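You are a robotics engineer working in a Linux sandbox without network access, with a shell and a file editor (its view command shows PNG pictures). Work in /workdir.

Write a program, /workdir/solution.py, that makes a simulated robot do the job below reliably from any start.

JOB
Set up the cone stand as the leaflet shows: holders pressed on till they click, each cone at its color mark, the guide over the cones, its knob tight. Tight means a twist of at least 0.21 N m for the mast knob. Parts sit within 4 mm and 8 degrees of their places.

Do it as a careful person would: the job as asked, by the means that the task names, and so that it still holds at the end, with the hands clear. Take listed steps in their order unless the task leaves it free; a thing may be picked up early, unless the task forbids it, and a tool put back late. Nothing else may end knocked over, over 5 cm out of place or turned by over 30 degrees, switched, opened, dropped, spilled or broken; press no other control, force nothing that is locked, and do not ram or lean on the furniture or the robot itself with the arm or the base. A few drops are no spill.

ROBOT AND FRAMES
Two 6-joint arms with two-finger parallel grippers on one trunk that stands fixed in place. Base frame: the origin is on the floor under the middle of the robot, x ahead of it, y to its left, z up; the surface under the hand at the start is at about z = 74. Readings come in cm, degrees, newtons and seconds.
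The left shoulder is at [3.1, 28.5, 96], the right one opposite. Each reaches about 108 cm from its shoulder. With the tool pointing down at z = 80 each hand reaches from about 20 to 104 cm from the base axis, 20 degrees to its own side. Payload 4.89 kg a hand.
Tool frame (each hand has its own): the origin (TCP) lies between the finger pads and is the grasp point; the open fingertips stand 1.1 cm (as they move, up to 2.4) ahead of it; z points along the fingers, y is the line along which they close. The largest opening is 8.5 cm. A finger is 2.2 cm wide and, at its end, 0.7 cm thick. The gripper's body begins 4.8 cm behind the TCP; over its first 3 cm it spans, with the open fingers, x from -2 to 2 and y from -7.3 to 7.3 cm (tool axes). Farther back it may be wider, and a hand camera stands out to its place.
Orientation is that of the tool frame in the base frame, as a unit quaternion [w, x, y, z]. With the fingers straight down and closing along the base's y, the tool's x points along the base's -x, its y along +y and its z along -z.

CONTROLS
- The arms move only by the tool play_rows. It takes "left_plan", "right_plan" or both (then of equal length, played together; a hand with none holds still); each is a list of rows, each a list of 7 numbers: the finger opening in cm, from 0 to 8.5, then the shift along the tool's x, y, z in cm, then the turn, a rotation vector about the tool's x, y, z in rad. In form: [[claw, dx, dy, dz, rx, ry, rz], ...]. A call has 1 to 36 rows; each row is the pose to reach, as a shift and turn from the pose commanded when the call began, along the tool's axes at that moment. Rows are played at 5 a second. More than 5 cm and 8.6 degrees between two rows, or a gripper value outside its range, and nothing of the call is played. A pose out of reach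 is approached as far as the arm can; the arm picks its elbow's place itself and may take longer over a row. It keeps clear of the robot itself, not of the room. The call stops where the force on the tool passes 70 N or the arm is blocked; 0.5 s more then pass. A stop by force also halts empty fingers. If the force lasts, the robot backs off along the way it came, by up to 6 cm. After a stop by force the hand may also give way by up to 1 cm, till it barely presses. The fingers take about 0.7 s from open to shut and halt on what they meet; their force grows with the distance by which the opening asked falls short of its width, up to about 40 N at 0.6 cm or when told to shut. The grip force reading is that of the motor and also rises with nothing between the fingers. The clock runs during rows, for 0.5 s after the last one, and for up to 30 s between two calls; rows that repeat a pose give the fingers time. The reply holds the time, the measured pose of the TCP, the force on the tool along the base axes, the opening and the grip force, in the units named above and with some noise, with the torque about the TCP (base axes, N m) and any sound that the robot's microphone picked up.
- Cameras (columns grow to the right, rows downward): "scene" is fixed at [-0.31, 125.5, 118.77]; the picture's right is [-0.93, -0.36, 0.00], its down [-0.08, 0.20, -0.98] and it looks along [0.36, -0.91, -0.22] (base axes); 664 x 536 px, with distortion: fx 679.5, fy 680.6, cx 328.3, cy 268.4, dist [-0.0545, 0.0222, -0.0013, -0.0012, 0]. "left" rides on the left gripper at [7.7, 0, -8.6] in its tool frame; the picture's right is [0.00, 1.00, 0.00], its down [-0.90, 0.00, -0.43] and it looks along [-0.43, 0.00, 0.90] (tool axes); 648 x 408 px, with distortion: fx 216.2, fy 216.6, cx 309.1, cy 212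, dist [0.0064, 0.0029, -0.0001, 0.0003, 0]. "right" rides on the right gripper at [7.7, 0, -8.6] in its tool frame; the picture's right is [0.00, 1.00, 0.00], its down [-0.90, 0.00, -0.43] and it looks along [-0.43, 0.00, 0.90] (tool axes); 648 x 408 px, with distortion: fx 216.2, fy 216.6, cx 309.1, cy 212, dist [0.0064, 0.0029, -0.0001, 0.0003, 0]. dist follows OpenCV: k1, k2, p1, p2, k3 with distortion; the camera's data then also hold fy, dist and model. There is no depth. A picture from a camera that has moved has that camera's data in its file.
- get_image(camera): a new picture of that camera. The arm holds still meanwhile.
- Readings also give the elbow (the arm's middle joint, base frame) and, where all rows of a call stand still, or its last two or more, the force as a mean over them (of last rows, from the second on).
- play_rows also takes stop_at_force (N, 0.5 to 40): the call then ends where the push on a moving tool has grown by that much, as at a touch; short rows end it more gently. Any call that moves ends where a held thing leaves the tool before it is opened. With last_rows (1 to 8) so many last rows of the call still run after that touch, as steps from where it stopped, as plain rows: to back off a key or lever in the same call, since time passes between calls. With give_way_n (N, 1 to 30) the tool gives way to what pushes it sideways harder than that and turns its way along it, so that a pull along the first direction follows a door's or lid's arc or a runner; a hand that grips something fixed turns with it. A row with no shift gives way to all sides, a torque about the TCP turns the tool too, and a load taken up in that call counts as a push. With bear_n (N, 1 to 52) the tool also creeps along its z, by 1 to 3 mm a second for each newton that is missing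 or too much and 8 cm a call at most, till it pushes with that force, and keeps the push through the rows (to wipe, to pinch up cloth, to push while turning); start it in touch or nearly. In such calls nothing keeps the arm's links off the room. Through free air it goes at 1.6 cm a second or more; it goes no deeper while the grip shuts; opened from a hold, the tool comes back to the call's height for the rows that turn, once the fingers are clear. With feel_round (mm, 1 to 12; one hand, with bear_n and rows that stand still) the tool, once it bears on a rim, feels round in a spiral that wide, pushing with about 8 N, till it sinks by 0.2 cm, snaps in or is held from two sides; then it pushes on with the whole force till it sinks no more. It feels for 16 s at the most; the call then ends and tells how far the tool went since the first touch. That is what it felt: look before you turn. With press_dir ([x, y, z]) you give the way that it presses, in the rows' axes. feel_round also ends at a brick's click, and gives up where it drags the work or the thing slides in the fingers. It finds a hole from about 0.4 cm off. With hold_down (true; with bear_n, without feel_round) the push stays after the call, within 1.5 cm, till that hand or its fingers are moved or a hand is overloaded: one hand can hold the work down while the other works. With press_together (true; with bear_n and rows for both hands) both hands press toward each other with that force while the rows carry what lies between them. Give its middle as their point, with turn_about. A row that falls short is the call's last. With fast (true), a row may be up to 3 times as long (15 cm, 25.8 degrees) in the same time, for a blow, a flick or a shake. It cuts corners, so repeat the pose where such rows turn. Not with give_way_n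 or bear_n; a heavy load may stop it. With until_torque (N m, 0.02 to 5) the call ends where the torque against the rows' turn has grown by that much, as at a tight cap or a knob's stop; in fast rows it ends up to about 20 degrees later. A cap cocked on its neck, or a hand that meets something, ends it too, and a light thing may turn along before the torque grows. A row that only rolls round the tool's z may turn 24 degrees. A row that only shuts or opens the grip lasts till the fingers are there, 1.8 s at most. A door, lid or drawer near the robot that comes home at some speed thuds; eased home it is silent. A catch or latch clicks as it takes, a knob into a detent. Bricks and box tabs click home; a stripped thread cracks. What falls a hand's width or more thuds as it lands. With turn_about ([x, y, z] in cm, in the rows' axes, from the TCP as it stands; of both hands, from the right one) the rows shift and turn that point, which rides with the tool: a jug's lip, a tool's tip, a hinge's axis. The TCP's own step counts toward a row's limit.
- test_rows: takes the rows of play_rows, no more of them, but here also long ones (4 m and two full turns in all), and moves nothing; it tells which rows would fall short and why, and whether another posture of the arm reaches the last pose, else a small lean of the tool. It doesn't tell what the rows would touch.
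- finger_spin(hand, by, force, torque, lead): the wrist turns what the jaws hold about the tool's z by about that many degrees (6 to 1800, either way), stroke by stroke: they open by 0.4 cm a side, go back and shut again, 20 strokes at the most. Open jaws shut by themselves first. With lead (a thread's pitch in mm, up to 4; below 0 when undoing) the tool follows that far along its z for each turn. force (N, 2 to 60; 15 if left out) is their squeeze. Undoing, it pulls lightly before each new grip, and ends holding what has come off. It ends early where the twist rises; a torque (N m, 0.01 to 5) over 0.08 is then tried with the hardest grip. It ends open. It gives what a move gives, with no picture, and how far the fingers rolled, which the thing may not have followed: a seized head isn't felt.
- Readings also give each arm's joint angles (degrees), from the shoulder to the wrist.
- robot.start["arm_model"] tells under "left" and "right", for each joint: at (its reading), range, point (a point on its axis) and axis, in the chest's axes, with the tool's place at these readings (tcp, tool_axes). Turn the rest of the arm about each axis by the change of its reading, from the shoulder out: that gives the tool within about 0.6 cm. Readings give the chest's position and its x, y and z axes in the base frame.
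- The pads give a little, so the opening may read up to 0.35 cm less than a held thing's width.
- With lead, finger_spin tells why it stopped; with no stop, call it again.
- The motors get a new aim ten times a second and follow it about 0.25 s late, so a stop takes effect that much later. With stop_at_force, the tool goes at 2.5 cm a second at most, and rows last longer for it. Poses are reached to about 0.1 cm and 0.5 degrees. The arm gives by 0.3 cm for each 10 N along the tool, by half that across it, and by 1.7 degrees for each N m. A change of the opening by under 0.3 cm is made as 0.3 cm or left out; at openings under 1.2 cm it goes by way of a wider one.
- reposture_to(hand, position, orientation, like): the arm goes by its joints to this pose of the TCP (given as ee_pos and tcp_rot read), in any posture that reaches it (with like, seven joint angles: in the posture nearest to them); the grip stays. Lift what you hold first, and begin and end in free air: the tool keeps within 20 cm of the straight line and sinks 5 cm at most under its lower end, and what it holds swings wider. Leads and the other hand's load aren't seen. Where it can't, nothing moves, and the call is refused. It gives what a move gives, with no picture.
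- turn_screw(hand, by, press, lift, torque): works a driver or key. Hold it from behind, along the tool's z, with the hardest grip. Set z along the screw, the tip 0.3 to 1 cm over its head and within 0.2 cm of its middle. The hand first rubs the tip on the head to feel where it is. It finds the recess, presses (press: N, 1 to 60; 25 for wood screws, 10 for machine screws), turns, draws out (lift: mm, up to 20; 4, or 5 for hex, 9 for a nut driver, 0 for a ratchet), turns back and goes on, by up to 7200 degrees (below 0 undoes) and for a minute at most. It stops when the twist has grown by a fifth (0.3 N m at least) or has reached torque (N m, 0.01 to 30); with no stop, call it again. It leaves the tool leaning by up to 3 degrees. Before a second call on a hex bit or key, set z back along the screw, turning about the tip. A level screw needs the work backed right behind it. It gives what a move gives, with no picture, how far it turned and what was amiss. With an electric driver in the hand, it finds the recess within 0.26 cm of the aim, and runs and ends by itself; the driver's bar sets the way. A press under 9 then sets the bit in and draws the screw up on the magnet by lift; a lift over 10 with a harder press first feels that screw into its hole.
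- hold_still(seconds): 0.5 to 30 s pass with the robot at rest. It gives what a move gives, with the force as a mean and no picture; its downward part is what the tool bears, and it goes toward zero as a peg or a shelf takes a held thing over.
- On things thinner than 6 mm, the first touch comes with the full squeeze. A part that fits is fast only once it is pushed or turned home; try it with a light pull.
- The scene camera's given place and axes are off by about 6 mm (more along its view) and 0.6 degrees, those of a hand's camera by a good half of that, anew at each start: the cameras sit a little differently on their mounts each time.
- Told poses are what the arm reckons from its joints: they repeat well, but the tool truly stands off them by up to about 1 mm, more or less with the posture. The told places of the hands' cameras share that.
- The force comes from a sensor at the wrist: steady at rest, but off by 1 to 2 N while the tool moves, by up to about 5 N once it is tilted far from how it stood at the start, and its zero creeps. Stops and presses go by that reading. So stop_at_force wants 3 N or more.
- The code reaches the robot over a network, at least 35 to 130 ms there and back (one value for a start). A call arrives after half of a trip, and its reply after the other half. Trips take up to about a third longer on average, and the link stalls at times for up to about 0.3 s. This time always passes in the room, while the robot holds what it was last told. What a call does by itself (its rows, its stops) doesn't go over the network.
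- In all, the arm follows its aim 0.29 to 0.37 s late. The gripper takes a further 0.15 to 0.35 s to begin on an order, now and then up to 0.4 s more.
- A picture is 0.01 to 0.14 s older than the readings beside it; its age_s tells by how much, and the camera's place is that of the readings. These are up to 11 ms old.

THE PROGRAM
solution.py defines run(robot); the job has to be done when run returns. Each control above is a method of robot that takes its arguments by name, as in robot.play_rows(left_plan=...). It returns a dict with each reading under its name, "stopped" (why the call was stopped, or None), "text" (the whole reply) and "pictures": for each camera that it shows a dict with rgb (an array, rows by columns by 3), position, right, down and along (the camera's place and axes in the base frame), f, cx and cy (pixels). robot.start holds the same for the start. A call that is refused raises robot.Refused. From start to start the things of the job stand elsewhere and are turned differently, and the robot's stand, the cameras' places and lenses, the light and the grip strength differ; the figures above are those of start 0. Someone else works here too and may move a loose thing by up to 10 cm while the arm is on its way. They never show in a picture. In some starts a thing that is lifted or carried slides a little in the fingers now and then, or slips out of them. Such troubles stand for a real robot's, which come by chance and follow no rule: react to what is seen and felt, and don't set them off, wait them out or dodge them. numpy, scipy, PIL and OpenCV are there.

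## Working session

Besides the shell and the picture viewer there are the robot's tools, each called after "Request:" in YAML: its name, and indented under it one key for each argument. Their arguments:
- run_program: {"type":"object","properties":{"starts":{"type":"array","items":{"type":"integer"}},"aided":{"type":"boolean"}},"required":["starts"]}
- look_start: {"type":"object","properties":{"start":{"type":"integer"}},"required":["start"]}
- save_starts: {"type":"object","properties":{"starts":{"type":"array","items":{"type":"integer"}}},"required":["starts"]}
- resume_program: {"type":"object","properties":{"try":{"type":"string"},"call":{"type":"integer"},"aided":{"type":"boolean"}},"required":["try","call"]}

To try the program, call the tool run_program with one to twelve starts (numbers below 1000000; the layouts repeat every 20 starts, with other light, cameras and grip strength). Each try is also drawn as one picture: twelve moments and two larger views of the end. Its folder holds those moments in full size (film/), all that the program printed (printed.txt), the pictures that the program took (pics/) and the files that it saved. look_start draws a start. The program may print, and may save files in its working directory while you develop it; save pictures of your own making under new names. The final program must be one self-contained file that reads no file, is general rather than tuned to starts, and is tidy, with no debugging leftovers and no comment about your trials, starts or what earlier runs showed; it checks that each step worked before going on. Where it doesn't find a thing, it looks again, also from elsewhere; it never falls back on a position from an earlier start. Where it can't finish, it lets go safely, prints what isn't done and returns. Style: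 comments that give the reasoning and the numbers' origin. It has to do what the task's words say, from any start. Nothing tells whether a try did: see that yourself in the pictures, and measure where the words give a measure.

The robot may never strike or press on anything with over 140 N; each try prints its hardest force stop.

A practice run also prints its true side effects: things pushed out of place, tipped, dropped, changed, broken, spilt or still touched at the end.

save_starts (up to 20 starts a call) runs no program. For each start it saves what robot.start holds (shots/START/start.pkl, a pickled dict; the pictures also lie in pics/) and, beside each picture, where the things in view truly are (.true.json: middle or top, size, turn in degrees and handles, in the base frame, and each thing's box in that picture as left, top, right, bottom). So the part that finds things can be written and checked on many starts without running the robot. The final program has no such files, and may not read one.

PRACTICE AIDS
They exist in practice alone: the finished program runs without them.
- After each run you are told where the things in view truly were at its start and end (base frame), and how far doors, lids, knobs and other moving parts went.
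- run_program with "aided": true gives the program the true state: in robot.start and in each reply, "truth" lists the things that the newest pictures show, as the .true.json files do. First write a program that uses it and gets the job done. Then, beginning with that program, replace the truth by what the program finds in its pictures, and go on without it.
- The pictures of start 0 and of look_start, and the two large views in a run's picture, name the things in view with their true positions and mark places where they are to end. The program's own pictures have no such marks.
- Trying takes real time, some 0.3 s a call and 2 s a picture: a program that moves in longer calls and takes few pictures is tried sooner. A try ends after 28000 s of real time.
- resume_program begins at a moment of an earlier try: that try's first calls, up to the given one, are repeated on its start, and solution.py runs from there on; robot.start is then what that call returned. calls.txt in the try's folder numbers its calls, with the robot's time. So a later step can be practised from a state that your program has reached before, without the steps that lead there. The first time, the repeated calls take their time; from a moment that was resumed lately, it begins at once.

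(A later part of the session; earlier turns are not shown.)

```bash
cd /workdir/dev && sed -n 381,760p p6_job.py; cat x_log.py; cat sub.py
```

```text
        self.let_go(hand, part)

    def drag(self, part):
        """Draws a part that no finger fits beside towards the open, with the shut fingertips pressed on its top."""
        scene, shape, pose = self.scene, part.kind.shape, part.pose
        points, others = pose @ shape.hull, scene.screens(part) + scene.room[2:]
        starts = pose @ np.unique([at.p for at, _ in part.kind.spare], axis=0) + 20 * Z
        tops = starts - np.outer(shape.entry(pose.inv() @ starts, np.tile(-20 * Z @ pose.R, (len(starts), 1))), 20 * Z)
        options = []
        for shift in (3.5 * turn(Z, a) @ X for a in range(0, 360, 30)):
            gaps = [gap(points + t * shift, others + scene.room[:1]).min() for t in np.linspace(0, 1, 6)]
            if min(gaps) < gaps[0] - 0.3 or shift[0] < -0.1 and points[:, 0].min() < scene.board.p[0] - 10:
                continue   # it would run into something, or near the table's edge
            roomy = np.minimum(gap(points + shift, others), 4).mean()
            for top, yaw, lean in itertools.product(tops, range(-90, 91, 45), range(-40, 41, 20)):
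                R = tool_axes(yaw, lean)   # the tips' lowest edge is set on it; a little behind, as what rolls lags
                tool = Pose(top - shift / 8 - R @ (-1.1 * np.sign(np.round(R[2, 0], 3)), 0, fingertip(0)), R)
                merit = roomy - slant(tool) - abs(yaw) / 300 - flat(top - points.mean(0)) / 5
                options += [(merit - flat(top - hand.shoulder) / 100, hand, tool, shift) for hand in self.hands]
        for _, hand, tool, shift in sorted(options, key=lambda option: -option[0]):
            tools = [tool.shifted(step) for step in (0 * Z, shift / 2, shift, 3 * Z, shift + 3 * Z)]
            free = hand.reaches(*tools, stretch=0.988) and min(scene.clearance(hand, tools, 0, part)) > 0.4
            if free and all(self.way_out(hand, tool, 0) for tool in tools[3:]):
                break
        else:
            raise Trouble("there is no room to grip it or to draw it out")
        print("   drag", hand.side, tool.p, shift, "heading", round(heading(tool)), "tilt", round(180 - tool.tilt))  # DEV
        hand.jaws(0)
        self.travel(hand, tools[3])
        force = max(hand.force[2] + 7, 1)   # tilted, the wrist reads some N in free air
        hand.feel(-3.6 * Z, 4)
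        hand.press(force, [hand.pose] * 6 + line(hand.pose, hand.pose.shifted(shift), 0.25))
        print("   dragged", hand.pose.p - tool.p, hand.force, hand.stopped)  # DEV
        hand.move(hand.pose.shifted(3 * Z), 1.5)
        hand.jaws(8.5 if scene.clearance(hand, [hand.pose], 8.5)[1] > 1 else 1.5)
        part.put(pose.shifted(0.75 * shift))

    def fetch(self, part, seat):
        """Grips a loose part so that it can be taken to its seat; returns the hand.

        A fallen part is first stood up, or laid down another way round, where that gives a better grip.
        """
        for _ in range(6):
            views = self.confirm(part)
            cost, *plan = self.plan(part, part.squared, seat, True)
            detour = (part.pose.tilt > 40 and part.kind not in (MAST, ROD) or cost > 9) and self.better_rest(part, seat, cost)
            print("   plan", round(cost, 2), detour and (detour[1].p, round(detour[1].tilt)))  # DEV
            if detour:
                (_, hand, *grip), pose = detour
                self.pick(part, views, hand, *grip)
                self.set_down(hand, part, pose)
            elif cost == np.inf:
                self.drag(part)
            else:
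                self.pick(part, views, *plan)
                return plan[0]
        raise Trouble("there is no free grip on it")

    def free_hands(self):
        """After trouble: puts back what is still held, and draws the fingers out of what is not."""
        for hand in self.hands:
            part = self.held(hand)
            if part and hand.holds():
                try:
                    self.failed.append(part.home @ part.local.inv())
                    hand.move(hand.pose.shifted(4 * Z), 2)
                    self.set_down(hand, part, part.home)
                except Trouble:
                    if self.held(hand) and hand.holds():
                        hand.feel(-40 * Z, 3)   # no way back: down onto whatever is below
            if self.held(hand):
                part.lose()
                hand.wait(2)   # what fell may still be rolling
            shut = hand.opening == 0
            hand.jaws(max(hand.opening, min(hand.width + 1.3, 8.5)))
            if shut or self.scene.clearance(hand, [hand.pose], hand.opening)[1] < 1.5:
                hand.move(hand.pose.shifted(-5 * hand.pose.up), 2)


# ---------------------------------------------------------------- putting the stand together

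# Offsets to try in turn when a part misses its mouth: the fits forgive about 1 mm.
PECKS = [np.zeros(3)] + [turn(Z, a) @ X * r for r, n in ((0.13, 6), (0.26, 12), (0.39, 18)) for a in np.arange(n) * 360 / n]
ATTEMPTS = 10   # for each part


class Job(Workplace):
    def seat_pose(self, part, target, seat):
        """Where the part is to go: in line with the mouth of its target, which may lean in its play."""
        mouth = target.pose @ (seat + Z * part.kind.mouth)
        up = unit(mouth - self.scene.one(BASE).pose @ (SOCKET_X, 0, PLATE_TOP)) if part.kind is KNOB else Z
        return Pose(mouth - up * part.kind.mouth, swing(Z, up) @ turn(Z, target.pose.yaw))

    def measure(self, part, views):
        """Measures a part of the stand anew, after all that it rests on; returns the agreement, None if it is hidden."""
        scene, shape = self.scene, part.kind.shape
        if part.carrier:
            self.measure(part.carrier, views)
            play = 0.05 if part.kind is HOLDER else 1.5
            belief = Belief(part.carrier.pose @ part.seat, (0.1, 0.1, 0.03, play, play, 3))
        else:
            belief = Belief(part.pose, (0.5, 0.5, 0.02, 0.05, 0.05, 2))
        screens = [(other.kind.shape, other.pose) for other in scene.known() if other is not part]
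        if not scene.shows(part, views):
            return None
        starts = [part.pose]
        if part.kind is GUIDE:   # its long bar swings further in its play than a fit reaches
            ways = [Pose(R=belief.pose.R @ turn(Z, a)) for a in range(-10, 11, 2)]
            starts.append(next(search(shape, ways, belief.pose.p, (1, 1), views, screens)))
        poses = [fit(shape, belief, views, screens, (9, *REACHES), start) for start in starts]
        score, pose = best((agreement(shape, pose, views, screens), pose) for pose in poses)
        print("   measure", part.kind.name, round(score, 2), "moved", pose.p - part.pose.p, "top", pose @ (0, 0, part.kind.top), "yaw", round(pose.yaw, 1), "tilt", round(pose.tilt, 1), views[-1].no)  # DEV
        if score < FAINT or pose.tilt > 6:
            return 0
        if part.kind is not HOLDER:   # the base tells a holder's place better than the holder does
            part.put(pose, part.carrier)
        return score

    def in_place(self, hand, part):
        """Whether the part is seen on its seat: from where the hand is, else from the sides."""
        above = part.pose @ (0, 0, part.kind.top + 9)
        for shifts in ((), ((0, 6, 0), (0, -6, 0)), ((5, 0, 4), (-5, 0, 4))):
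            views = [self.look_from(hand, above + shift) for shift in shifts] or [hand.look()]
            if (self.measure(part, views) or 0) > (FAIR if shifts else GOOD):
                if part.kind is MAST and not self.scene.check_ends(part, views):
                    raise Trouble("it is upside down")
                return True
        return False

    def join(self, hand, part, target, seat):
        """Brings the held part into the mouth of its target; returns the force that the wrist read in free air."""
        kind = part.kind
        _, grip = self.best_turn(hand, part, self.seat_pose(part, target, seat), part.local.inv(), hand.width, True)
        if grip is None:
            raise Trouble("its place is out of reach")
        like = grip @ part.local

        def over(height, side=(0, 0, 0)):
            pose = self.seat_pose(part, target, seat)
            return (pose @ like @ part.local.inv()).shifted(pose.up * height + side)

        for tries, offset in enumerate(PECKS):
            if tries % 4 == 0:
                # What is held hides the wobbly top of the mast, so that is seen from both sides first.
                views = []
                for side in (-4, 4, 0) if target.kind in (MAST, ROD, GUIDE) else (0,):
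                    tool = over(kind.clear + 1.5, side * over(0).R[:, 1])
                    if not side or hand.reaches(tool, stretch=0.99) and min(self.scene.clearance(hand, [tool], hand.width, part, part.local)) > 1:
                        self.travel(hand, tool)
                        views.append(hand.look())
                self.check_grip(hand, part, views[-1])
                if self.measure(target.carrier if kind is CONE else target, views) == 0:
                    self.scene.one(BASE).lose()
                    raise Trouble("the stand isn't where it was")
            hand.move(over(kind.clear + 0.3, offset), 2)
            free = hand.force
            hand.feel(over(kind.mouth - 1, offset).p - hand.pose.p, 15 if kind is HOLDER else 5)
            sunk = over(kind.mouth).p[2] - hand.pose.p[2]
            print("   peck", tries, "sunk", round(sunk, 2), "off", (hand.pose.p - over(kind.mouth - sunk).p)[:2], hand.force, hand.stopped and "stop")  # DEV
            if not hand.holds():
                raise Trouble("it has left the fingers")
            if sunk > 0.3:
                return free
            hand.move(hand.pose.shifted(Z * (kind.clear + 0.3 - kind.mouth + sunk)), 1)
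        raise Trouble("it doesn't go in")

    def press_home(self, hand, part, seat, free):
        """Pushes the part down to its seat (a pose); a holder has to click as well."""
        kind = part.kind
        hand.clicked = False
        hand.feel(-Z * (part.pose.p[2] - seat.p[2] - 0.3), kind.push)
        for force in (kind.push, kind.push, 1.2 * kind.push + 2, 1.4 * kind.push + 4):
            hand.press(force, [hand.pose] * int(7 + 5 * max(part.pose.p[2] - seat.p[2], 0)))   # a second more for each cm left
            left = part.pose.p[2] - seat.p[2]
            print("   press", force, "left", part.pose.p - seat.p, hand.force, hand.clicked)  # DEV
            if left < -1.5:
                raise Trouble("it went past its seat")
            if hand.clicked if kind is HOLDER else left < 0.25 and hand.force[2] - free[2] > force / 2:
                return
        if left < kind.mouth - 1:   # it is let go where it sticks, as pulling it would lift what it sticks on
            part.lose()
        raise (Impasse if kind is HOLDER and part.lost else Trouble)(f"the {kind.name} doesn't go home")

    def tighten(self, hand, knob, guide):
        """Screws the knob down in strokes about its own axis, in small steps once the twist rises."""
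        seat = self.seat_pose(knob, guide, HUB_TOP * Z)
        axis = Pose(knob.pose.p, seat.R)
        grip = axis.inv() @ hand.pose

        def tool(a):
            return axis @ Pose(R=turn(Z, a)) @ grip

        def swung():
            return (axis.inv() @ hand.pose @ grip.inv()).yaw

        def swing_to(goal, step=8.0, **options):
            """From the height it has, the tool sinks by 0.2 a turn, twice the pitch: that keeps a light push on the thread."""
            start, height = swung(), (hand.pose.p - tool(0).p) @ axis.up if hand.opening == 0 else 0
            arc = np.linspace(start, goal, int(np.ceil(abs(goal - start) / step)) + 1)[1:]
            lead = 0.2 / 360 if hand.opening == 0 else 0
            hand.play([tool(a).shifted(axis.up * (height + lead * (a - start))) for a in (*arc, goal)], **options)
            return start - swung()

        def twist():
            return (hand.torque + np.cross(hand.pose.p - axis.p, hand.force) / 100) @ axis.up

        def free(half):
            tools = [tool(a) for a in np.linspace(-half, half, 9)]
            return hand.reaches(*tools) and self.scene.clearance(hand, tools, KNOB.width + 1, knob)[0] > 1

        half = next((half for half in (80, 60) if free(half)), 45)
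        # For the later grips the fingertips stay 0.7 over the hub: lower, they would rub on its corners.
        heights = [0.7 - KNOB.tips, 0.95 - KNOB.tips]
        zero, turned, wary, firm, anew = twist(), 0, 0, 0, False
        # The thread runs with 0.03 N m for 6.3 turns; then the twist grows by 0.012 N m a degree.
        # The aim is 0.33; a weak grip may slip on the flutes before, so 20 degrees at over 0.26 do as well.
        for _ in range(10 * 180 // half + 80):
            if anew or swung() < 4 - half:
                hand.jaws(KNOB.width + 1)
                axis = axis.shifted(axis.up * ((seat.p - axis.p) @ axis.up + heights[0]))
                swing_to(half, 20, fast=True)
                zero, anew = twist(), False
                hand.jaws(0)
                if abs(hand.width - KNOB.width) > 0.5:
                    knob.lose()
                    raise Trouble("it has come off the rod")
            turned += swing_to(swung() - 4) if wary else swing_to(-half, until_torque=0.1)
            wary = 8 if hand.stopped or twist() - zero > 0.1 else max(wary - 1, 0)
            firm += twist() - zero > 0.26
            print("   turn", round(swung()), round(twist() - zero, 3), hand.width, hand.force, wary, bool(hand.stopped), round(turned), "tip", round((seat.inv() @ hand.pose @ (0, 0, fingertip(hand.width)))[2], 2))  # DEV
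            if twist() - zero > 0.33 or firm == 5:
                if turned > 6.1 * 360 or len(heights) == 1:
                    break
                heights, firm, anew = heights[1:], 0, True   # too early: a higher grip tells whether it was the hub
        else:
            knob.lose()
            raise Impasse("the knob doesn't get tight")
        # The twist has dragged the guide to the end of its play; the knob, being tight, takes it back.
        swing_to(swung() + 6, 2)
        for _ in range(5):
            seen = self.measure(guide, [hand.look()])
            askew = wrap(guide.pose.yaw - self.scene.one(BASE).pose.yaw) if seen else -3 * (twist() - zero > -0.02)
            print("   askew", askew, twist() - zero)  # DEV
            if abs(askew) < 1.5 or twist() - zero < -0.1:
                break
            swing_to(swung() - np.clip(askew, -5, 5), 2)

    def mount(self, part, target, seat):
        """Takes a loose part to its seat, a point in the target's frame, and looks whether it stays there."""
        print("MOUNT", part.kind.name, part.pose.p)  # DEV
        hand = self.fetch(part, self.seat_pose(part, target, seat))
        free = self.join(hand, part, target, seat)
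        if part.kind is KNOB:
            self.tighten(hand, part, target)
        else:
            self.press_home(hand, part, self.seat_pose(part, target, seat), free)
        hand.relax(free)
        part.seat = Pose(seat)   # whichever way round a square part went in, it looks the same
        part.put(target.pose @ part.seat, target)
        self.let_go(hand, part)
        if not self.in_place(hand, part) and part.kind not in (HOLDER, KNOB):   # these two were felt to be fast
            part.lose()
            raise Trouble("it isn't seen in its place")

    def look_on_seat(self, part, target, seat):
        """A part that was lost close over its seat may have dropped onto it, or be stuck on its way there."""
        scene, kind, pose = self.scene, part.kind, self.seat_pose(part, target, seat)
        _, _, views = self.look_round(pose.p)
        guesses = (pose.shifted(Z * height) for height in np.arange(0, kind.mouth + 1))
        score, seen = best(scene.refine(kind, guess, views) for guess in guesses)
        print("   on seat", round(score, 2), seen.p - pose.p)  # DEV
        if score > GOOD:
            part.put(seen)
            home = scene.check_ends(part, views) and np.linalg.norm(seen.p - pose.p) < 0.35 and kind not in (HOLDER, KNOB)
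            part.put(part.pose, target if home else None)
        if not part.mounted:
            part.seat = None

    def missing(self):
        """Looks over the stand; returns the parts that should sit loosely on it and aren't seen there."""
        scene, base = self.scene, self.scene.one(BASE)
        hand, parts = self.nearest_hand(base.middle), [part for kind in (CONE, MAST, ROD, GUIDE) for part in scene.all(kind) if part.mounted]
        if not parts:
            return []
        for _ in range(2):
            if base.lost:
                self.restock(base.middle, [BASE])
            views = [self.look_from(hand, base.pose @ (-8, y, STAND_TOP + 3)) for y in (14, -14)]
            if (self.measure(base, views) or 0) > FAIR:
                return [part for part in parts if (self.measure(part, views) or 0) < GOOD and not self.in_place(hand, part)]
            base.lose()
        raise Trouble("the stand isn't where it was")

    def recover(self, part, target, seat):
        """After trouble with a part: frees the hands and finds out where everything is now."""
        self.free_hands()
        if part.lost and flat(part.pose.p - self.seat_pose(part, target, seat).p) < 7:
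            part.seat = Pose(seat)
        for other in self.missing():
            other.lose()
        if part.lost and part.seat and target in self.scene.known():
            self.look_on_seat(part, target, seat)
        base = self.scene.one(BASE)
        self.restock((base if base.lost else part).middle)

    def todo(self):
        """(kind, target, seat in the target's frame) for those of the leaflet's steps that aren't done, in its order."""
        scene = self.scene
        base, mast, rod, guide = map(scene.one, (BASE, MAST, ROD, GUIDE))
        # The holders come from the right and the cones from the left: far places first, so none is carried over another.
        holders = sorted((part for part in scene.all(HOLDER) if part.mounted), key=lambda part: part.seat.p[1])
        steps = [(HOLDER, base, (0, y, PLATE_TOP)) for y in PIN_Y]
        steps += [(CONE, holder, (0, 0, FLANGE_TOP)) for holder in holders]
        steps += [(MAST, base, (SOCKET_X, 0, PLATE_TOP)), (ROD, mast, (0, 0, MAST_TOP - MAST_BORE)),
                  (GUIDE, rod, (0, 0, COLLAR_TOP)), (KNOB, guide, (0, 0, HUB_TOP))]
        done = [(part.kind, part.carrier, tuple(part.seat.p)) for part in scene.parts if part.mounted]
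        return [step for step in steps if step not in done]

    def choose(self, kind):
        """The loose part for the next step: the nearest, or the cone that the best pairing of colours gives its mark."""
        parts = self.scene.loose(kind)
        if kind is not CONE:
            return min(parts, key=lambda part: flat(part.middle - self.scene.one(BASE).middle))
        marks = [self.marks[PIN_Y.index(holder.seat.p[1])] for kind, holder, _ in self.todo() if kind is CONE]

        def likeness(order):   # orange and brown have much the same hue, but orange is twice as vivid
            return sum(cone.colour @ colour for cone, colour in zip(order, marks))
        print("   colours", np.round(sorted(-likeness(o) for o in itertools.permutations(parts))[:2]))  # DEV
        return max(itertools.permutations(parts), key=likeness)[0]

    def assemble(self):
        """Does the first step that isn't done, till none is left."""
        step, troubles = None, []
        while self.todo():
            try:
                if step:
                    self.recover(*step)
                kind, target, seat = self.todo()[0]
                step = self.choose(kind), target, np.array(seat, float)
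                self.mount(*step)
                step = None
            except Trouble as trouble:
                part = step[0]
                print(f"Trouble with the {part.kind.name}: {trouble}.")
                troubles.append(part)
                if troubles.count(part) == ATTEMPTS:
                    raise Impasse(f"the {part.kind.name} couldn't be fitted") from trouble

    def retire(self):
        """Lets go of everything and takes the hands away; straight up, where no way to their corners is known."""
        if self.scene:
            with suppress(Trouble):
                self.free_hands()
            for hand in self.hands:
                try:
                    self.park(hand)
                except Trouble:
                    hand.feel(12 * Z, 10)


def run(robot):
    job, unseen = Job(robot), []
    try:
        job.survey()
        job.assemble()
        unseen = job.missing()
    except (Trouble, Impasse) as trouble:
        print(f"Stopping: {trouble}.")
    left = [part for part in job.scene.parts[1:] if part in unseen or not part.mounted] if job.scene else None
    job.retire()
    if left == []:
        print("The stand is set up.")
    else:
        print("Not in place:", ", ".join(part.kind.name for part in left) if left else "everything")
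# ---- DEV
import pickle, sys, time, traceback
np.set_printoptions(precision=3, suppress=True, linewidth=170)
LOG, JOB, LINES, TRUTH = [], [], [], [None]
_print = print
def print(*a, **k):
    t = ' '.join(str(x) for x in a); LINES.append(t); open('dev.txt', 'a').write(t + '\n')
def _pp(p): return None if p is None else (p.p, p.R)
_look = Hand.look
def _logged(self):
    v = _look(self)
    f = sys._getframe(1); tag = f.f_code.co_name + '<' + f.f_back.f_code.co_name
    LOG.append(dict(tag=tag, side=self.side, tool=_pp(self.pose), width=self.width, bias=self.bias, eye=_pp(self.eye), mount=_pp(self.mount),
                    parts=[(p.kind.name, p.pose.p, p.pose.R, p.carrier is self) for p in (JOB[0].scene.known() if JOB and JOB[0].scene else [])]))
    v.no = len(LOG) - 1; LOG[-1]['truth'] = TRUTH[0]
    return v
Hand.look = _logged
_init = Workplace.__init__
def _init2(self, robot):
    _init(self, robot); JOB.append(self)
Workplace.__init__ = _init2
class Counted:
    def __init__(s, r, n=0): s.r, s.n, s.start = r, n, r.start; s.Refused = r.Refused
    def __getattr__(s, k):
        f = getattr(s.r, k)
        def g(**kw):
            s.n += 1
            r = f(**kw)
            if 'truth' in r: TRUTH[:] = [r['truth']]
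            if 'heard' in r['text']: print('   HEARD', s.n, r['text'][r['text'].index('heard'):][:90].split('\n')[0])
            return r
        return g
def snapshot(job, tag):
    sc = job.scene
    own = lambda c: None if c is None else ('hand', job.hands.index(c)) if isinstance(c, Hand) else ('part', sc.parts.index(c))
    st = dict(hands=[{k: _pp(v) if isinstance(v, Pose) else v for k, v in h.__dict__.items() if k not in ('robot', 'picture')} for h in job.hands],
              board=_pp(sc.board), marks=job.marks, blocks={k.name: (None, None, _pp(p)) for k, (s, p) in sc.blocks.items()}, leaflet=sc.room[-1][0] is LEAFLET and _pp(sc.room[-1][1]),
              parts=[dict(kind=p.kind.name, carrier=own(p.carrier), local=_pp(p.local), colour=p.colour, lost=p.lost, trust=p.trust, seat=_pp(p.seat), home=_pp(p.home)) for p in sc.parts])
    n = job.hands[0].robot.n
    print('SNAP', tag, 'call', n, 'cpu', round(time.process_time()))
    pickle.dump(st, open(f'snap_{n}.pkl', 'wb'))
def restore(robot, path):
    st = pickle.load(open(path, 'rb')); job = Job.__new__(Job); job.hands = []; JOB.append(job)
    for d in st['hands']:
        h = Hand.__new__(Hand); h.robot = robot; h.clicked = False; h.gripped = d['width']; h.__dict__.update(d); h.picture = pickle.load(open('/workdir/shots/0/start.pkl', 'rb'))['pictures'][h.side]
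        for k in ('mount', 'eye', 'pose'): setattr(h, k, Pose(*d[k]))
        job.hands.append(h)
    sc = job.scene = Scene(Pose(*st['board'])); job.marks = st['marks']; job.failed = []; sc.parts = []
    kinds = {k.name: k for k in KIT}
    for d in st['parts']:
        p = Part(kinds[d['kind']]); p.local = Pose(*d['local']); p.colour = d['colour']; p.lost = d.get('lost', False); p.trust = d.get('trust', 0.15)
        for k in ('seat', 'home'): setattr(p, k, d.get(k) and Pose(*d[k]))
        sc.parts.append(p)
    for d, p in zip(st['parts'], sc.parts):
        if d['carrier']: p.carrier = (job.hands if d['carrier'][0] == 'hand' else sc.parts)[d['carrier'][1]]
    for k, (_, _, p) in st['blocks'].items(): sc.blocks[kinds[k]] = (kinds[k].blocks, Pose(*p))
    if st.get('leaflet'): sc.room[-1] = (LEAFLET, Pose(*st['leaflet']))
    return job
for _cls, _name in ((Job, 'mount'), (Workplace, 'free_hands')):
    def _wrap(f, name):
        def g(self, *a, **k):
            if self.scene: snapshot(self, name + ' ' + ' '.join(x.kind.name for x in a[:1]))
            return f(self, *a, **k)
        return g
    setattr(_cls, _name, _wrap(getattr(_cls, _name), _name))
def SUMMARY():
    key = [l[:400 if "CRASH" in l else 90].replace('Trouble with the ', '') for l in LINES if not l.startswith(('  ', 'SNAP', 'MOUNT'))]
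    key = [k + (f' x{n}' if n > 1 else '') for k, n in ((k, len(list(g))) for k, g in itertools.groupby(key))]
    return 'pecks ' + ''.join(l.split()[1] + ' ' for l in LINES if l.startswith('   peck')) + '\n' + ' | '.join(key[-18:]) + f' cpu {time.process_time():.0f}'
def devrun(f):
    try: f()
    except Exception: print('CRASH ' + ' | '.join(l.strip() for l in traceback.format_exc().split('\n')[-8:] if '^' not in l)); open('crash.txt', 'w').write(traceback.format_exc())
    finally:
        _print(SUMMARY()); pickle.dump(LOG, open('log.pkl', 'wb'))
_run = run
def run(robot): devrun(lambda: _run(Counted(robot)))
def rest_of(job):
    job.assemble(); print('missing', [p.kind.name for p in job.missing()]); job.retire(); print('DONE')
_ts = Scene.take_stock
def _take_stock(self, kinds, regions, *a, **k):
    t = time.process_time(); lost = [p.kind.name for p in self.parts if p.lost and p.kind in kinds]
    r = _ts(self, kinds, regions, *a, **k)
    if lost: print('   take_stock', lost[:3], r, round(time.process_time() - t), 's')
    for p in self.parts:
        if p.lost and p.kind in kinds and len(kinds) > 2: print('   unfound', p.kind.name, [(th['centre'], th['tilt']) for th in _true(p)])
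    if time.process_time() > 2200: raise Impasse('DEV cpu limit')
    return r
Scene.take_stock = _take_stock

_NM = dict(base='cone stand base', guide='thread guide', cone='thread cone', mast='lower mast', rod='mast rod', holder='cone holder', knob='mast knob')
def _true(part):
    seen = {}
    for e in LOG[-4:]:
        t = e.get('truth') or []
        for th in (t['things'] if isinstance(t, dict) else t):
            if th['name'] == _NM[part.kind.name]: seen[tuple(np.round(th['centre']))] = th
    return sorted(seen.values(), key=lambda th: np.linalg.norm(th['centre'] - part.middle))
_place0 = Scene.place
def _place(self, part, pose, views):
    _place0(self, part, pose, views)
    for th in _true(part)[:1]: print('   truth', part.kind.name, 'off', np.round(part.middle - th['centre'], 1), 'tilt', th['tilt'], 'at', th['centre'])
Scene.place = _place
def sub(f,*pairs):
    s=open(f).read()
    for a,b in zip(pairs[::2],pairs[1::2]):
        assert s.count(a)==1,(f,a,s.count(a)); s=s.replace(a,b)
    open(f,'w').write(s)
def span(f,a,b,new):
    s=open(f).read(); assert s.count(a)==1,(f,a,s.count(a)); i=s.index(a); j=len(s) if b is None else s.index(b,i+1)
    open(f,'w').write(s[:i]+new+s[j:])
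```

```bash
cd /workdir && cp -r dev dev_bak6 && cd dev && for f in p[1-6]_*.py; do grep -nv '# DEV' $f | awk -v f=$f -F: '{l=$0; sub(/^[0-9]+:/,"",l); if (length(l)>120) print f":"$1" ("length(l)") "l}'; done; grep -n 'DEV' p[1-6]_*.py | cut -c1-110
```

```text
p2_models.py:82 (133)         self.barrels += [(r0, z0 + z, r1, z1 + z, polarity, (pose @ (*at, 0))[:2]) for r0, z0, r1, z1, polarity, at in other.barrels]
p3_vision.py:50 (123)         return np.pad(np.kron(np.min(shares, 0).reshape(uv.shape[:2]), np.full((4, 4), 200))[4:rows - 4, 4:columns - 4], 4)
p3_vision.py:79 (123)         uv, ahead, outside = self.project(edges[:, :3] + 0.01 * np.array([0 * edges[:, :3], edges[:, 3:6], edges[:, 6:9]]))
p3_vision.py:113 (121)         """How clear an edge lies within 2 px of each pixel (0 to 255), by [polarity matters, its normal's direction]."""
p3_vision.py:152 (121)         """How clear an edge is seen at the points along the directions (0 to 1), or 0.3 where the hand is in the way."""
p3_vision.py:211 (121)         slack = np.hypot(0.9, 0.06 * view.focal[0] / np.linalg.norm(view.camera.p - pose.p))   # and 0.06 cm of the shape
p3_vision.py:238 (124)     cells = np.moveaxis(np.mgrid[:nx * n, :ny * n, :1], 0, -1).reshape(nx, n, ny, n, 3).swapaxes(1, 2).reshape(-1, n * n, 3)
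p3_vision.py:261 (127)     Each edge of one picture is cut with the plane of each edge of another; the rest of the pictures tell which pairs are real.
p3_vision.py:269 (121)         along = np.einsum("nek,nk->ne", unit(ends - b.camera.p) - b.segments[j, :1], b.segments[j, 1] - b.segments[j, 0])
p3_vision.py:288 (124)     """Yields, likeliest first, poses that lay one of the shape's spines (long edges, by their ends) on an edge in space."""
p3_vision.py:313 (122)         shifts.append((next(search(shape, [Pose(R=belief.pose.R)], belief.pose.p, (3, 3), [view])).p - belief.pose.p)[:2])
p4_hand.py:24 (127)     """The turn from tool pose a to b: about the vertical (by way of heading 0, not through the wrist's stop), and the rest."""
p4_hand.py:100 (135)         return [(tool.p - 24.2 * tool.up + joint) / 2, *(joint - np.outer((0, 9, 17, 25), turn(np.cross(Z, span), bend) @ unit(span)))]
p5_scene.py:32 (140)         places = [(0, Pose(Z * (self.tips + 1.1 * np.abs(tool_axes(0, lean)[2]).sum())), self.width, lean) for lean in range(-100, 101, 10)]
p5_scene.py:38 (121)             for yaw in (0, 180) if self.period == 360 or at.tilt > 45 else (0,):   # else one of its like turns does that
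p5_scene.py:39 (123)                 tool, balls = at @ Pose(R=tool_axes(yaw, lean)) @ Pose(Z * (1.1 - fingertip(width))), hand_balls(width + 2)
p5_scene.py:55 (159) HOLDER = Kind("holder", holder_shape(), HOLDER_TOP, lying=(105,), tips=1.3, width=3.2, spare=[(Pose(0.4 * Z), 4.8), (Pose(2.25 * Z, turn(X, 90)), HOLDER_TOP)],
p5_scene.py:60 (139) GUIDE_BLOCKS = block_shape(-GUIDE_REST, 0, rectangle(-1.6, 1.6, -2, 2), rectangle(-7.6, -5.2, 7.1, 8.1), rectangle(-7.6, -5.2, -8.1, -7.1))
p5_scene.py:61 (172) MAST = Kind("mast", mast_shape(), MAST_TOP, 90, 0, UPRIGHT_BLOCK, spines=[[(0.89, 0.89, z) for z in (0, MAST_TOP)]], bore=(MAST_TOP, 0.5, 0.25, 0.75), tips=10.7, width=1.8,
p5_scene.py:63 (154) ROD = Kind("rod", rod_shape(), ROD_TOP, 90, 0, UPRIGHT_BLOCK, lying=(86.5,), spines=[[(0.59, 0.59, z) for z in (0, ROD_SHOULDER)]], tips=12.45, width=1.2,
p5_scene.py:66 (132)              spines=[[(x - SOCKET_X, y, z) for y in (-12.8, 12.8)] for x in (-0.8, 0.8) for z in (0, BAR_TOP)], tips=0.3, width=2.8,
p5_scene.py:124 (124)     grid = np.stack(np.meshgrid(np.arange(15.0, 110), np.arange(-85.0, 86), [74 + BOARD_THICK], indexing="ij"), -1)[:, :, 0]
p5_scene.py:152 (128)     """The colour at the points less its grey, which glare adds to; of the more vivid half, which leaves out print and shade."""
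p5_scene.py:176 (132)         table, wall = block_shape(-5, -BOARD_THICK, rectangle(-21, 70, -69, 100)), block_shape(-5, 90, rectangle(-80, 70, -80, -69))
p5_scene.py:204 (128)         """The TCP's height that clears the tallest loose part, and on the stand what is lost (or always), wherever they are."""
p5_scene.py:205 (124)         tops = [part.pose.p[2] + part.kind.top for part in self.parts if part.seat and (always or part not in self.known())]
p5_scene.py:225 (123)         starts, rays = np.c_[points[:, :2], np.full(len(points), self.board.p[2] + 20)], np.tile(-30 * Z, (len(points), 1))
p5_scene.py:241 (125)             rocked = [(way @ kind.shape.hull - centre) @ turn(axis, a).T + centre for a in ((0, -8, 8) if propped else (0,))]
p5_scene.py:243 (124)             z = [(heights.take(index(places - (*corner, 0))[..., None] + index(points), mode="clip") - points[:, 2]).max(-1)
p5_scene.py:260 (122)         guesses = (pose for pose in guesses if (self.board.inv() @ pose.p)[0] > BOARD_HALF[0] + 2)   # not the board's rim
p5_scene.py:291 (128)             guesses = [Pose((*pose.p[:2], height), turn(Z, pose.yaw))] if pose.tilt < 40 and abs(height - pose.p[2]) < 2 else []
p5_scene.py:316 (132)         return search(kind.shape, ways, np.append(middle[:2], self.board.p[2]), half, views, self.screens(), settle) if ways else ()
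p5_scene.py:340 (131)         part.seat, part.trust = None, 0.15 if pose.tilt < 5 and not part.home else 0.01   # the parts are laid out the right way up
p5_scene.py:354 (130)             score, pose = best([(score, pose)] + [(other - 0.05, at) for other, at in self.verify(kind, guesses, views, 2, part)])
p6_job.py:7 (123)     """The cost of a hand that doesn't point straight down; near level, or with one finger under the other, it won't do."""
p6_job.py:105 (128)             if hand.reaches(tool) and min(scene.clearance(hand, [tool], 8.5)) > 2 and self.way_out(hand, tool, 8.5) is not None:
p6_job.py:110 (121)                 options.append((tool, weight[:, None, None] * (np.eye(3) - unit(rays)[:, None] * unit(rays)[..., None])))
p6_job.py:176 (121)         patch = np.array([(MARK_X + x, y, PLATE_TOP) for x in (-0.3, 0, 0.3) for y in (-1.5, -1.2, -0.9, 0.9, 1.2, 1.5)])
p6_job.py:198 (121)             regions = [self.look_round(place)] if shift is None else [self.look_over(hand, shift) for hand in self.hands]
p6_job.py:227 (127)         for cost, tool in sorted(((slant(tool) + abs(heading(tool)) / 200, tool) for tool in likes), key=lambda item: item[0]):
p6_job.py:234 (128)                 cost += lift + 1.5 * sum(flat(tool.p - old.p) < 1.5 and tool.R[:, 1] @ old.R[:, 1] > 0.9 for old in self.failed)
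p6_job.py:241 (132)                 cost += max(1.2 - things, 0) + np.interp(max(hand.wrist(tool)[1] for tool in tools), (0.8, 0.95, 1), (0, 0.45, 1.6))
p6_job.py:242 (124)                 free = cost < choice[0] and room > 0.05 and min(things, scene.clearance(hand, [tool], width, part)[1]) > 0.1
p6_job.py:252 (121)             return hold[0] + sum(min(slant(pose @ like @ hold[1]) for like in part.kind.turns) for pose in (start, goal))
p6_job.py:276 (125)         merit = np.minimum(gap(spots + 0.5 * Z, others), 12) - flat(spots - part.middle) / 10 - np.abs(spots[:, 0] - 58) / 10
p6_job.py:281 (121)         stages = [[] if kind in (MAST, ROD) else [kind.resting(0, a) for a in ((0, 80, -80) if kind is GUIDE else (0,))]]
p6_job.py:287 (136)                 plan = self.plan(part, part.squared, pose.shifted(HOVER)) if gap(pose @ kind.shape.hull, others).min() > 1 else [np.inf]
p6_job.py:292 (128)                     then = min([self.plan(part, pose, goal)[0] + 3 for goal in goals] or [self.plan(part, pose, seat, True)[0]])
p6_job.py:323 (121)             if scene.shows(part, views[:1]) and agreement(kind.shape, part.pose, views[:1], scene.screens(part)) < FAINT:
p6_job.py:326 (122)             tool = max((like @ tool for like in kind.turns), key=lambda tool: np.sum((part.squared @ tool).R * planned.R))
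p6_job.py:359 (142)         fast, loose = (Belief(part.pose, sigma, hand.pose.R, pad) for sigma in ((0.02, 0.02, 0.02, 0.4, 0.1, 1), (0.2, 0.02, 0.5, 0.4, 4, 1)))
p6_job.py:360 (125)         poses = [fit(shape, fast, [view], reaches=(3, 2, 1.5)), fit(shape, loose, [view], reaches=(16, 12, 10, 8, *REACHES))]
p6_job.py:379 (123)         hand.feel(-Z * ((part.pose @ part.kind.shape.hull)[:, 2].min() - (pose @ part.kind.shape.hull)[:, 2].min() + 2), 4)
p6_job.py:426 (126)             detour = (part.pose.tilt > 40 and part.kind not in (MAST, ROD) or cost > 9) and self.better_rest(part, seat, cost)
p6_job.py:463 (124) PECKS = [np.zeros(3)] + [turn(Z, a) @ X * r for r, n in ((0.13, 6), (0.26, 12), (0.39, 18)) for a in np.arange(n) * 360 / n]
p6_job.py:475 (121)         """Measures a part of the stand anew, after all that it rests on; returns the agreement, None if it is hidden."""
p6_job.py:528 (146)                     if not side or hand.reaches(tool, stretch=0.99) and min(self.scene.clearance(hand, [tool], hand.width, part, part.local)) > 1:
p6_job.py:553 (127)             hand.press(force, [hand.pose] * int(7 + 5 * max(part.pose.p[2] - seat.p[2], 0)))   # a second more for each cm left
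p6_job.py:577 (127)             """From the height it has, the tool sinks by 0.2 a turn, twice the pitch: that keeps a light push on the thread."""
p6_job.py:654 (122)             home = scene.check_ends(part, views) and np.linalg.norm(seen.p - pose.p) < 0.35 and kind not in (HOLDER, KNOB)
p6_job.py:662 (141)         hand, parts = self.nearest_hand(base.middle), [part for kind in (CONE, MAST, ROD, GUIDE) for part in scene.all(kind) if part.mounted]
p6_job.py:670 (124)                 return [part for part in parts if (self.measure(part, views) or 0) < GOOD and not self.in_place(hand, part)]
p6_job.py:687 (121)         """(kind, target, seat in the target's frame) for those of the leaflet's steps that aren't done, in its order."""
p6_job.py:690 (121)         # The holders come from the right and the cones from the left: far places first, so none is carried over another.
p6_job.py:700 (121)         """The loose part for the next step: the nearest, or the cone that the best pairing of colours gives its mark."""
p5_scene.py:263:        print("   leaflet", round(score, 2), pose and (self.board.inv() @ pose.p, round(pose.y
p5_scene.py:334:                    print("   stock", kind.name, doubt, round(score, 2), pose.p, round(pose.ya
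p5_scene.py:355:        print("   track", part.kind.name, round(score, 2), pose.p, round(pose.yaw, 1), round(p
p5_scene.py:373:            print("   twins", np.round(scores, 2))  # DEV
p5_scene.py:374:            print("   ends guide", round(part.trust, 2), views[-1].no)  # DEV
p5_scene.py:383:                print("   ends", z == height, round(np.median(outside - within), 2), round(par
p6_job.py:162:            print("  ", hand.side, mount.p, np.degrees(rotvec(mount.R)), [p.p for p in poses], n
p6_job.py:316:        print("   pick", kind.name, hand.side, "heading", round(heading(planned)), "lean", round
p6_job.py:345:        hand.look()  # DEV
p6_job.py:363:        seen = hand.pose.inv() @ best(fits)[1]  # DEV
p6_job.py:364:        print("   grip", part.kind.name, np.round([item[0] for item in fits], 2), "pad", seen @ 
p6_job.py:407:        print("   drag", hand.side, tool.p, shift, "heading", round(heading(tool)), "tilt", roun
p6_job.py:413:        print("   dragged", hand.pose.p - tool.p, hand.force, hand.stopped)  # DEV
p6_job.py:427:            print("   plan", round(cost, 2), detour and (detour[1].p, round(detour[1].tilt)))  #
p6_job.py:492:        print("   measure", part.kind.name, round(score, 2), "moved", pose.p - part.pose.p, "top
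p6_job.py:539:            print("   peck", tries, "sunk", round(sunk, 2), "off", (hand.pose.p - over(kind.mout
p6_job.py:555:            print("   press", force, "left", part.pose.p - seat.p, hand.force, hand.clicked)  # 
p6_job.py:610:            print("   turn", round(swung()), round(twist() - zero, 3), hand.width, hand.force, w
p6_job.py:623:            print("   askew", askew, twist() - zero)  # DEV
p6_job.py:630:        print("MOUNT", part.kind.name, part.pose.p)  # DEV
p6_job.py:651:        print("   on seat", round(score, 2), seen.p - pose.p)  # DEV
p6_job.py:708:        print("   colours", np.round(sorted(-likeness(o) for o in itertools.permutations(parts))
```

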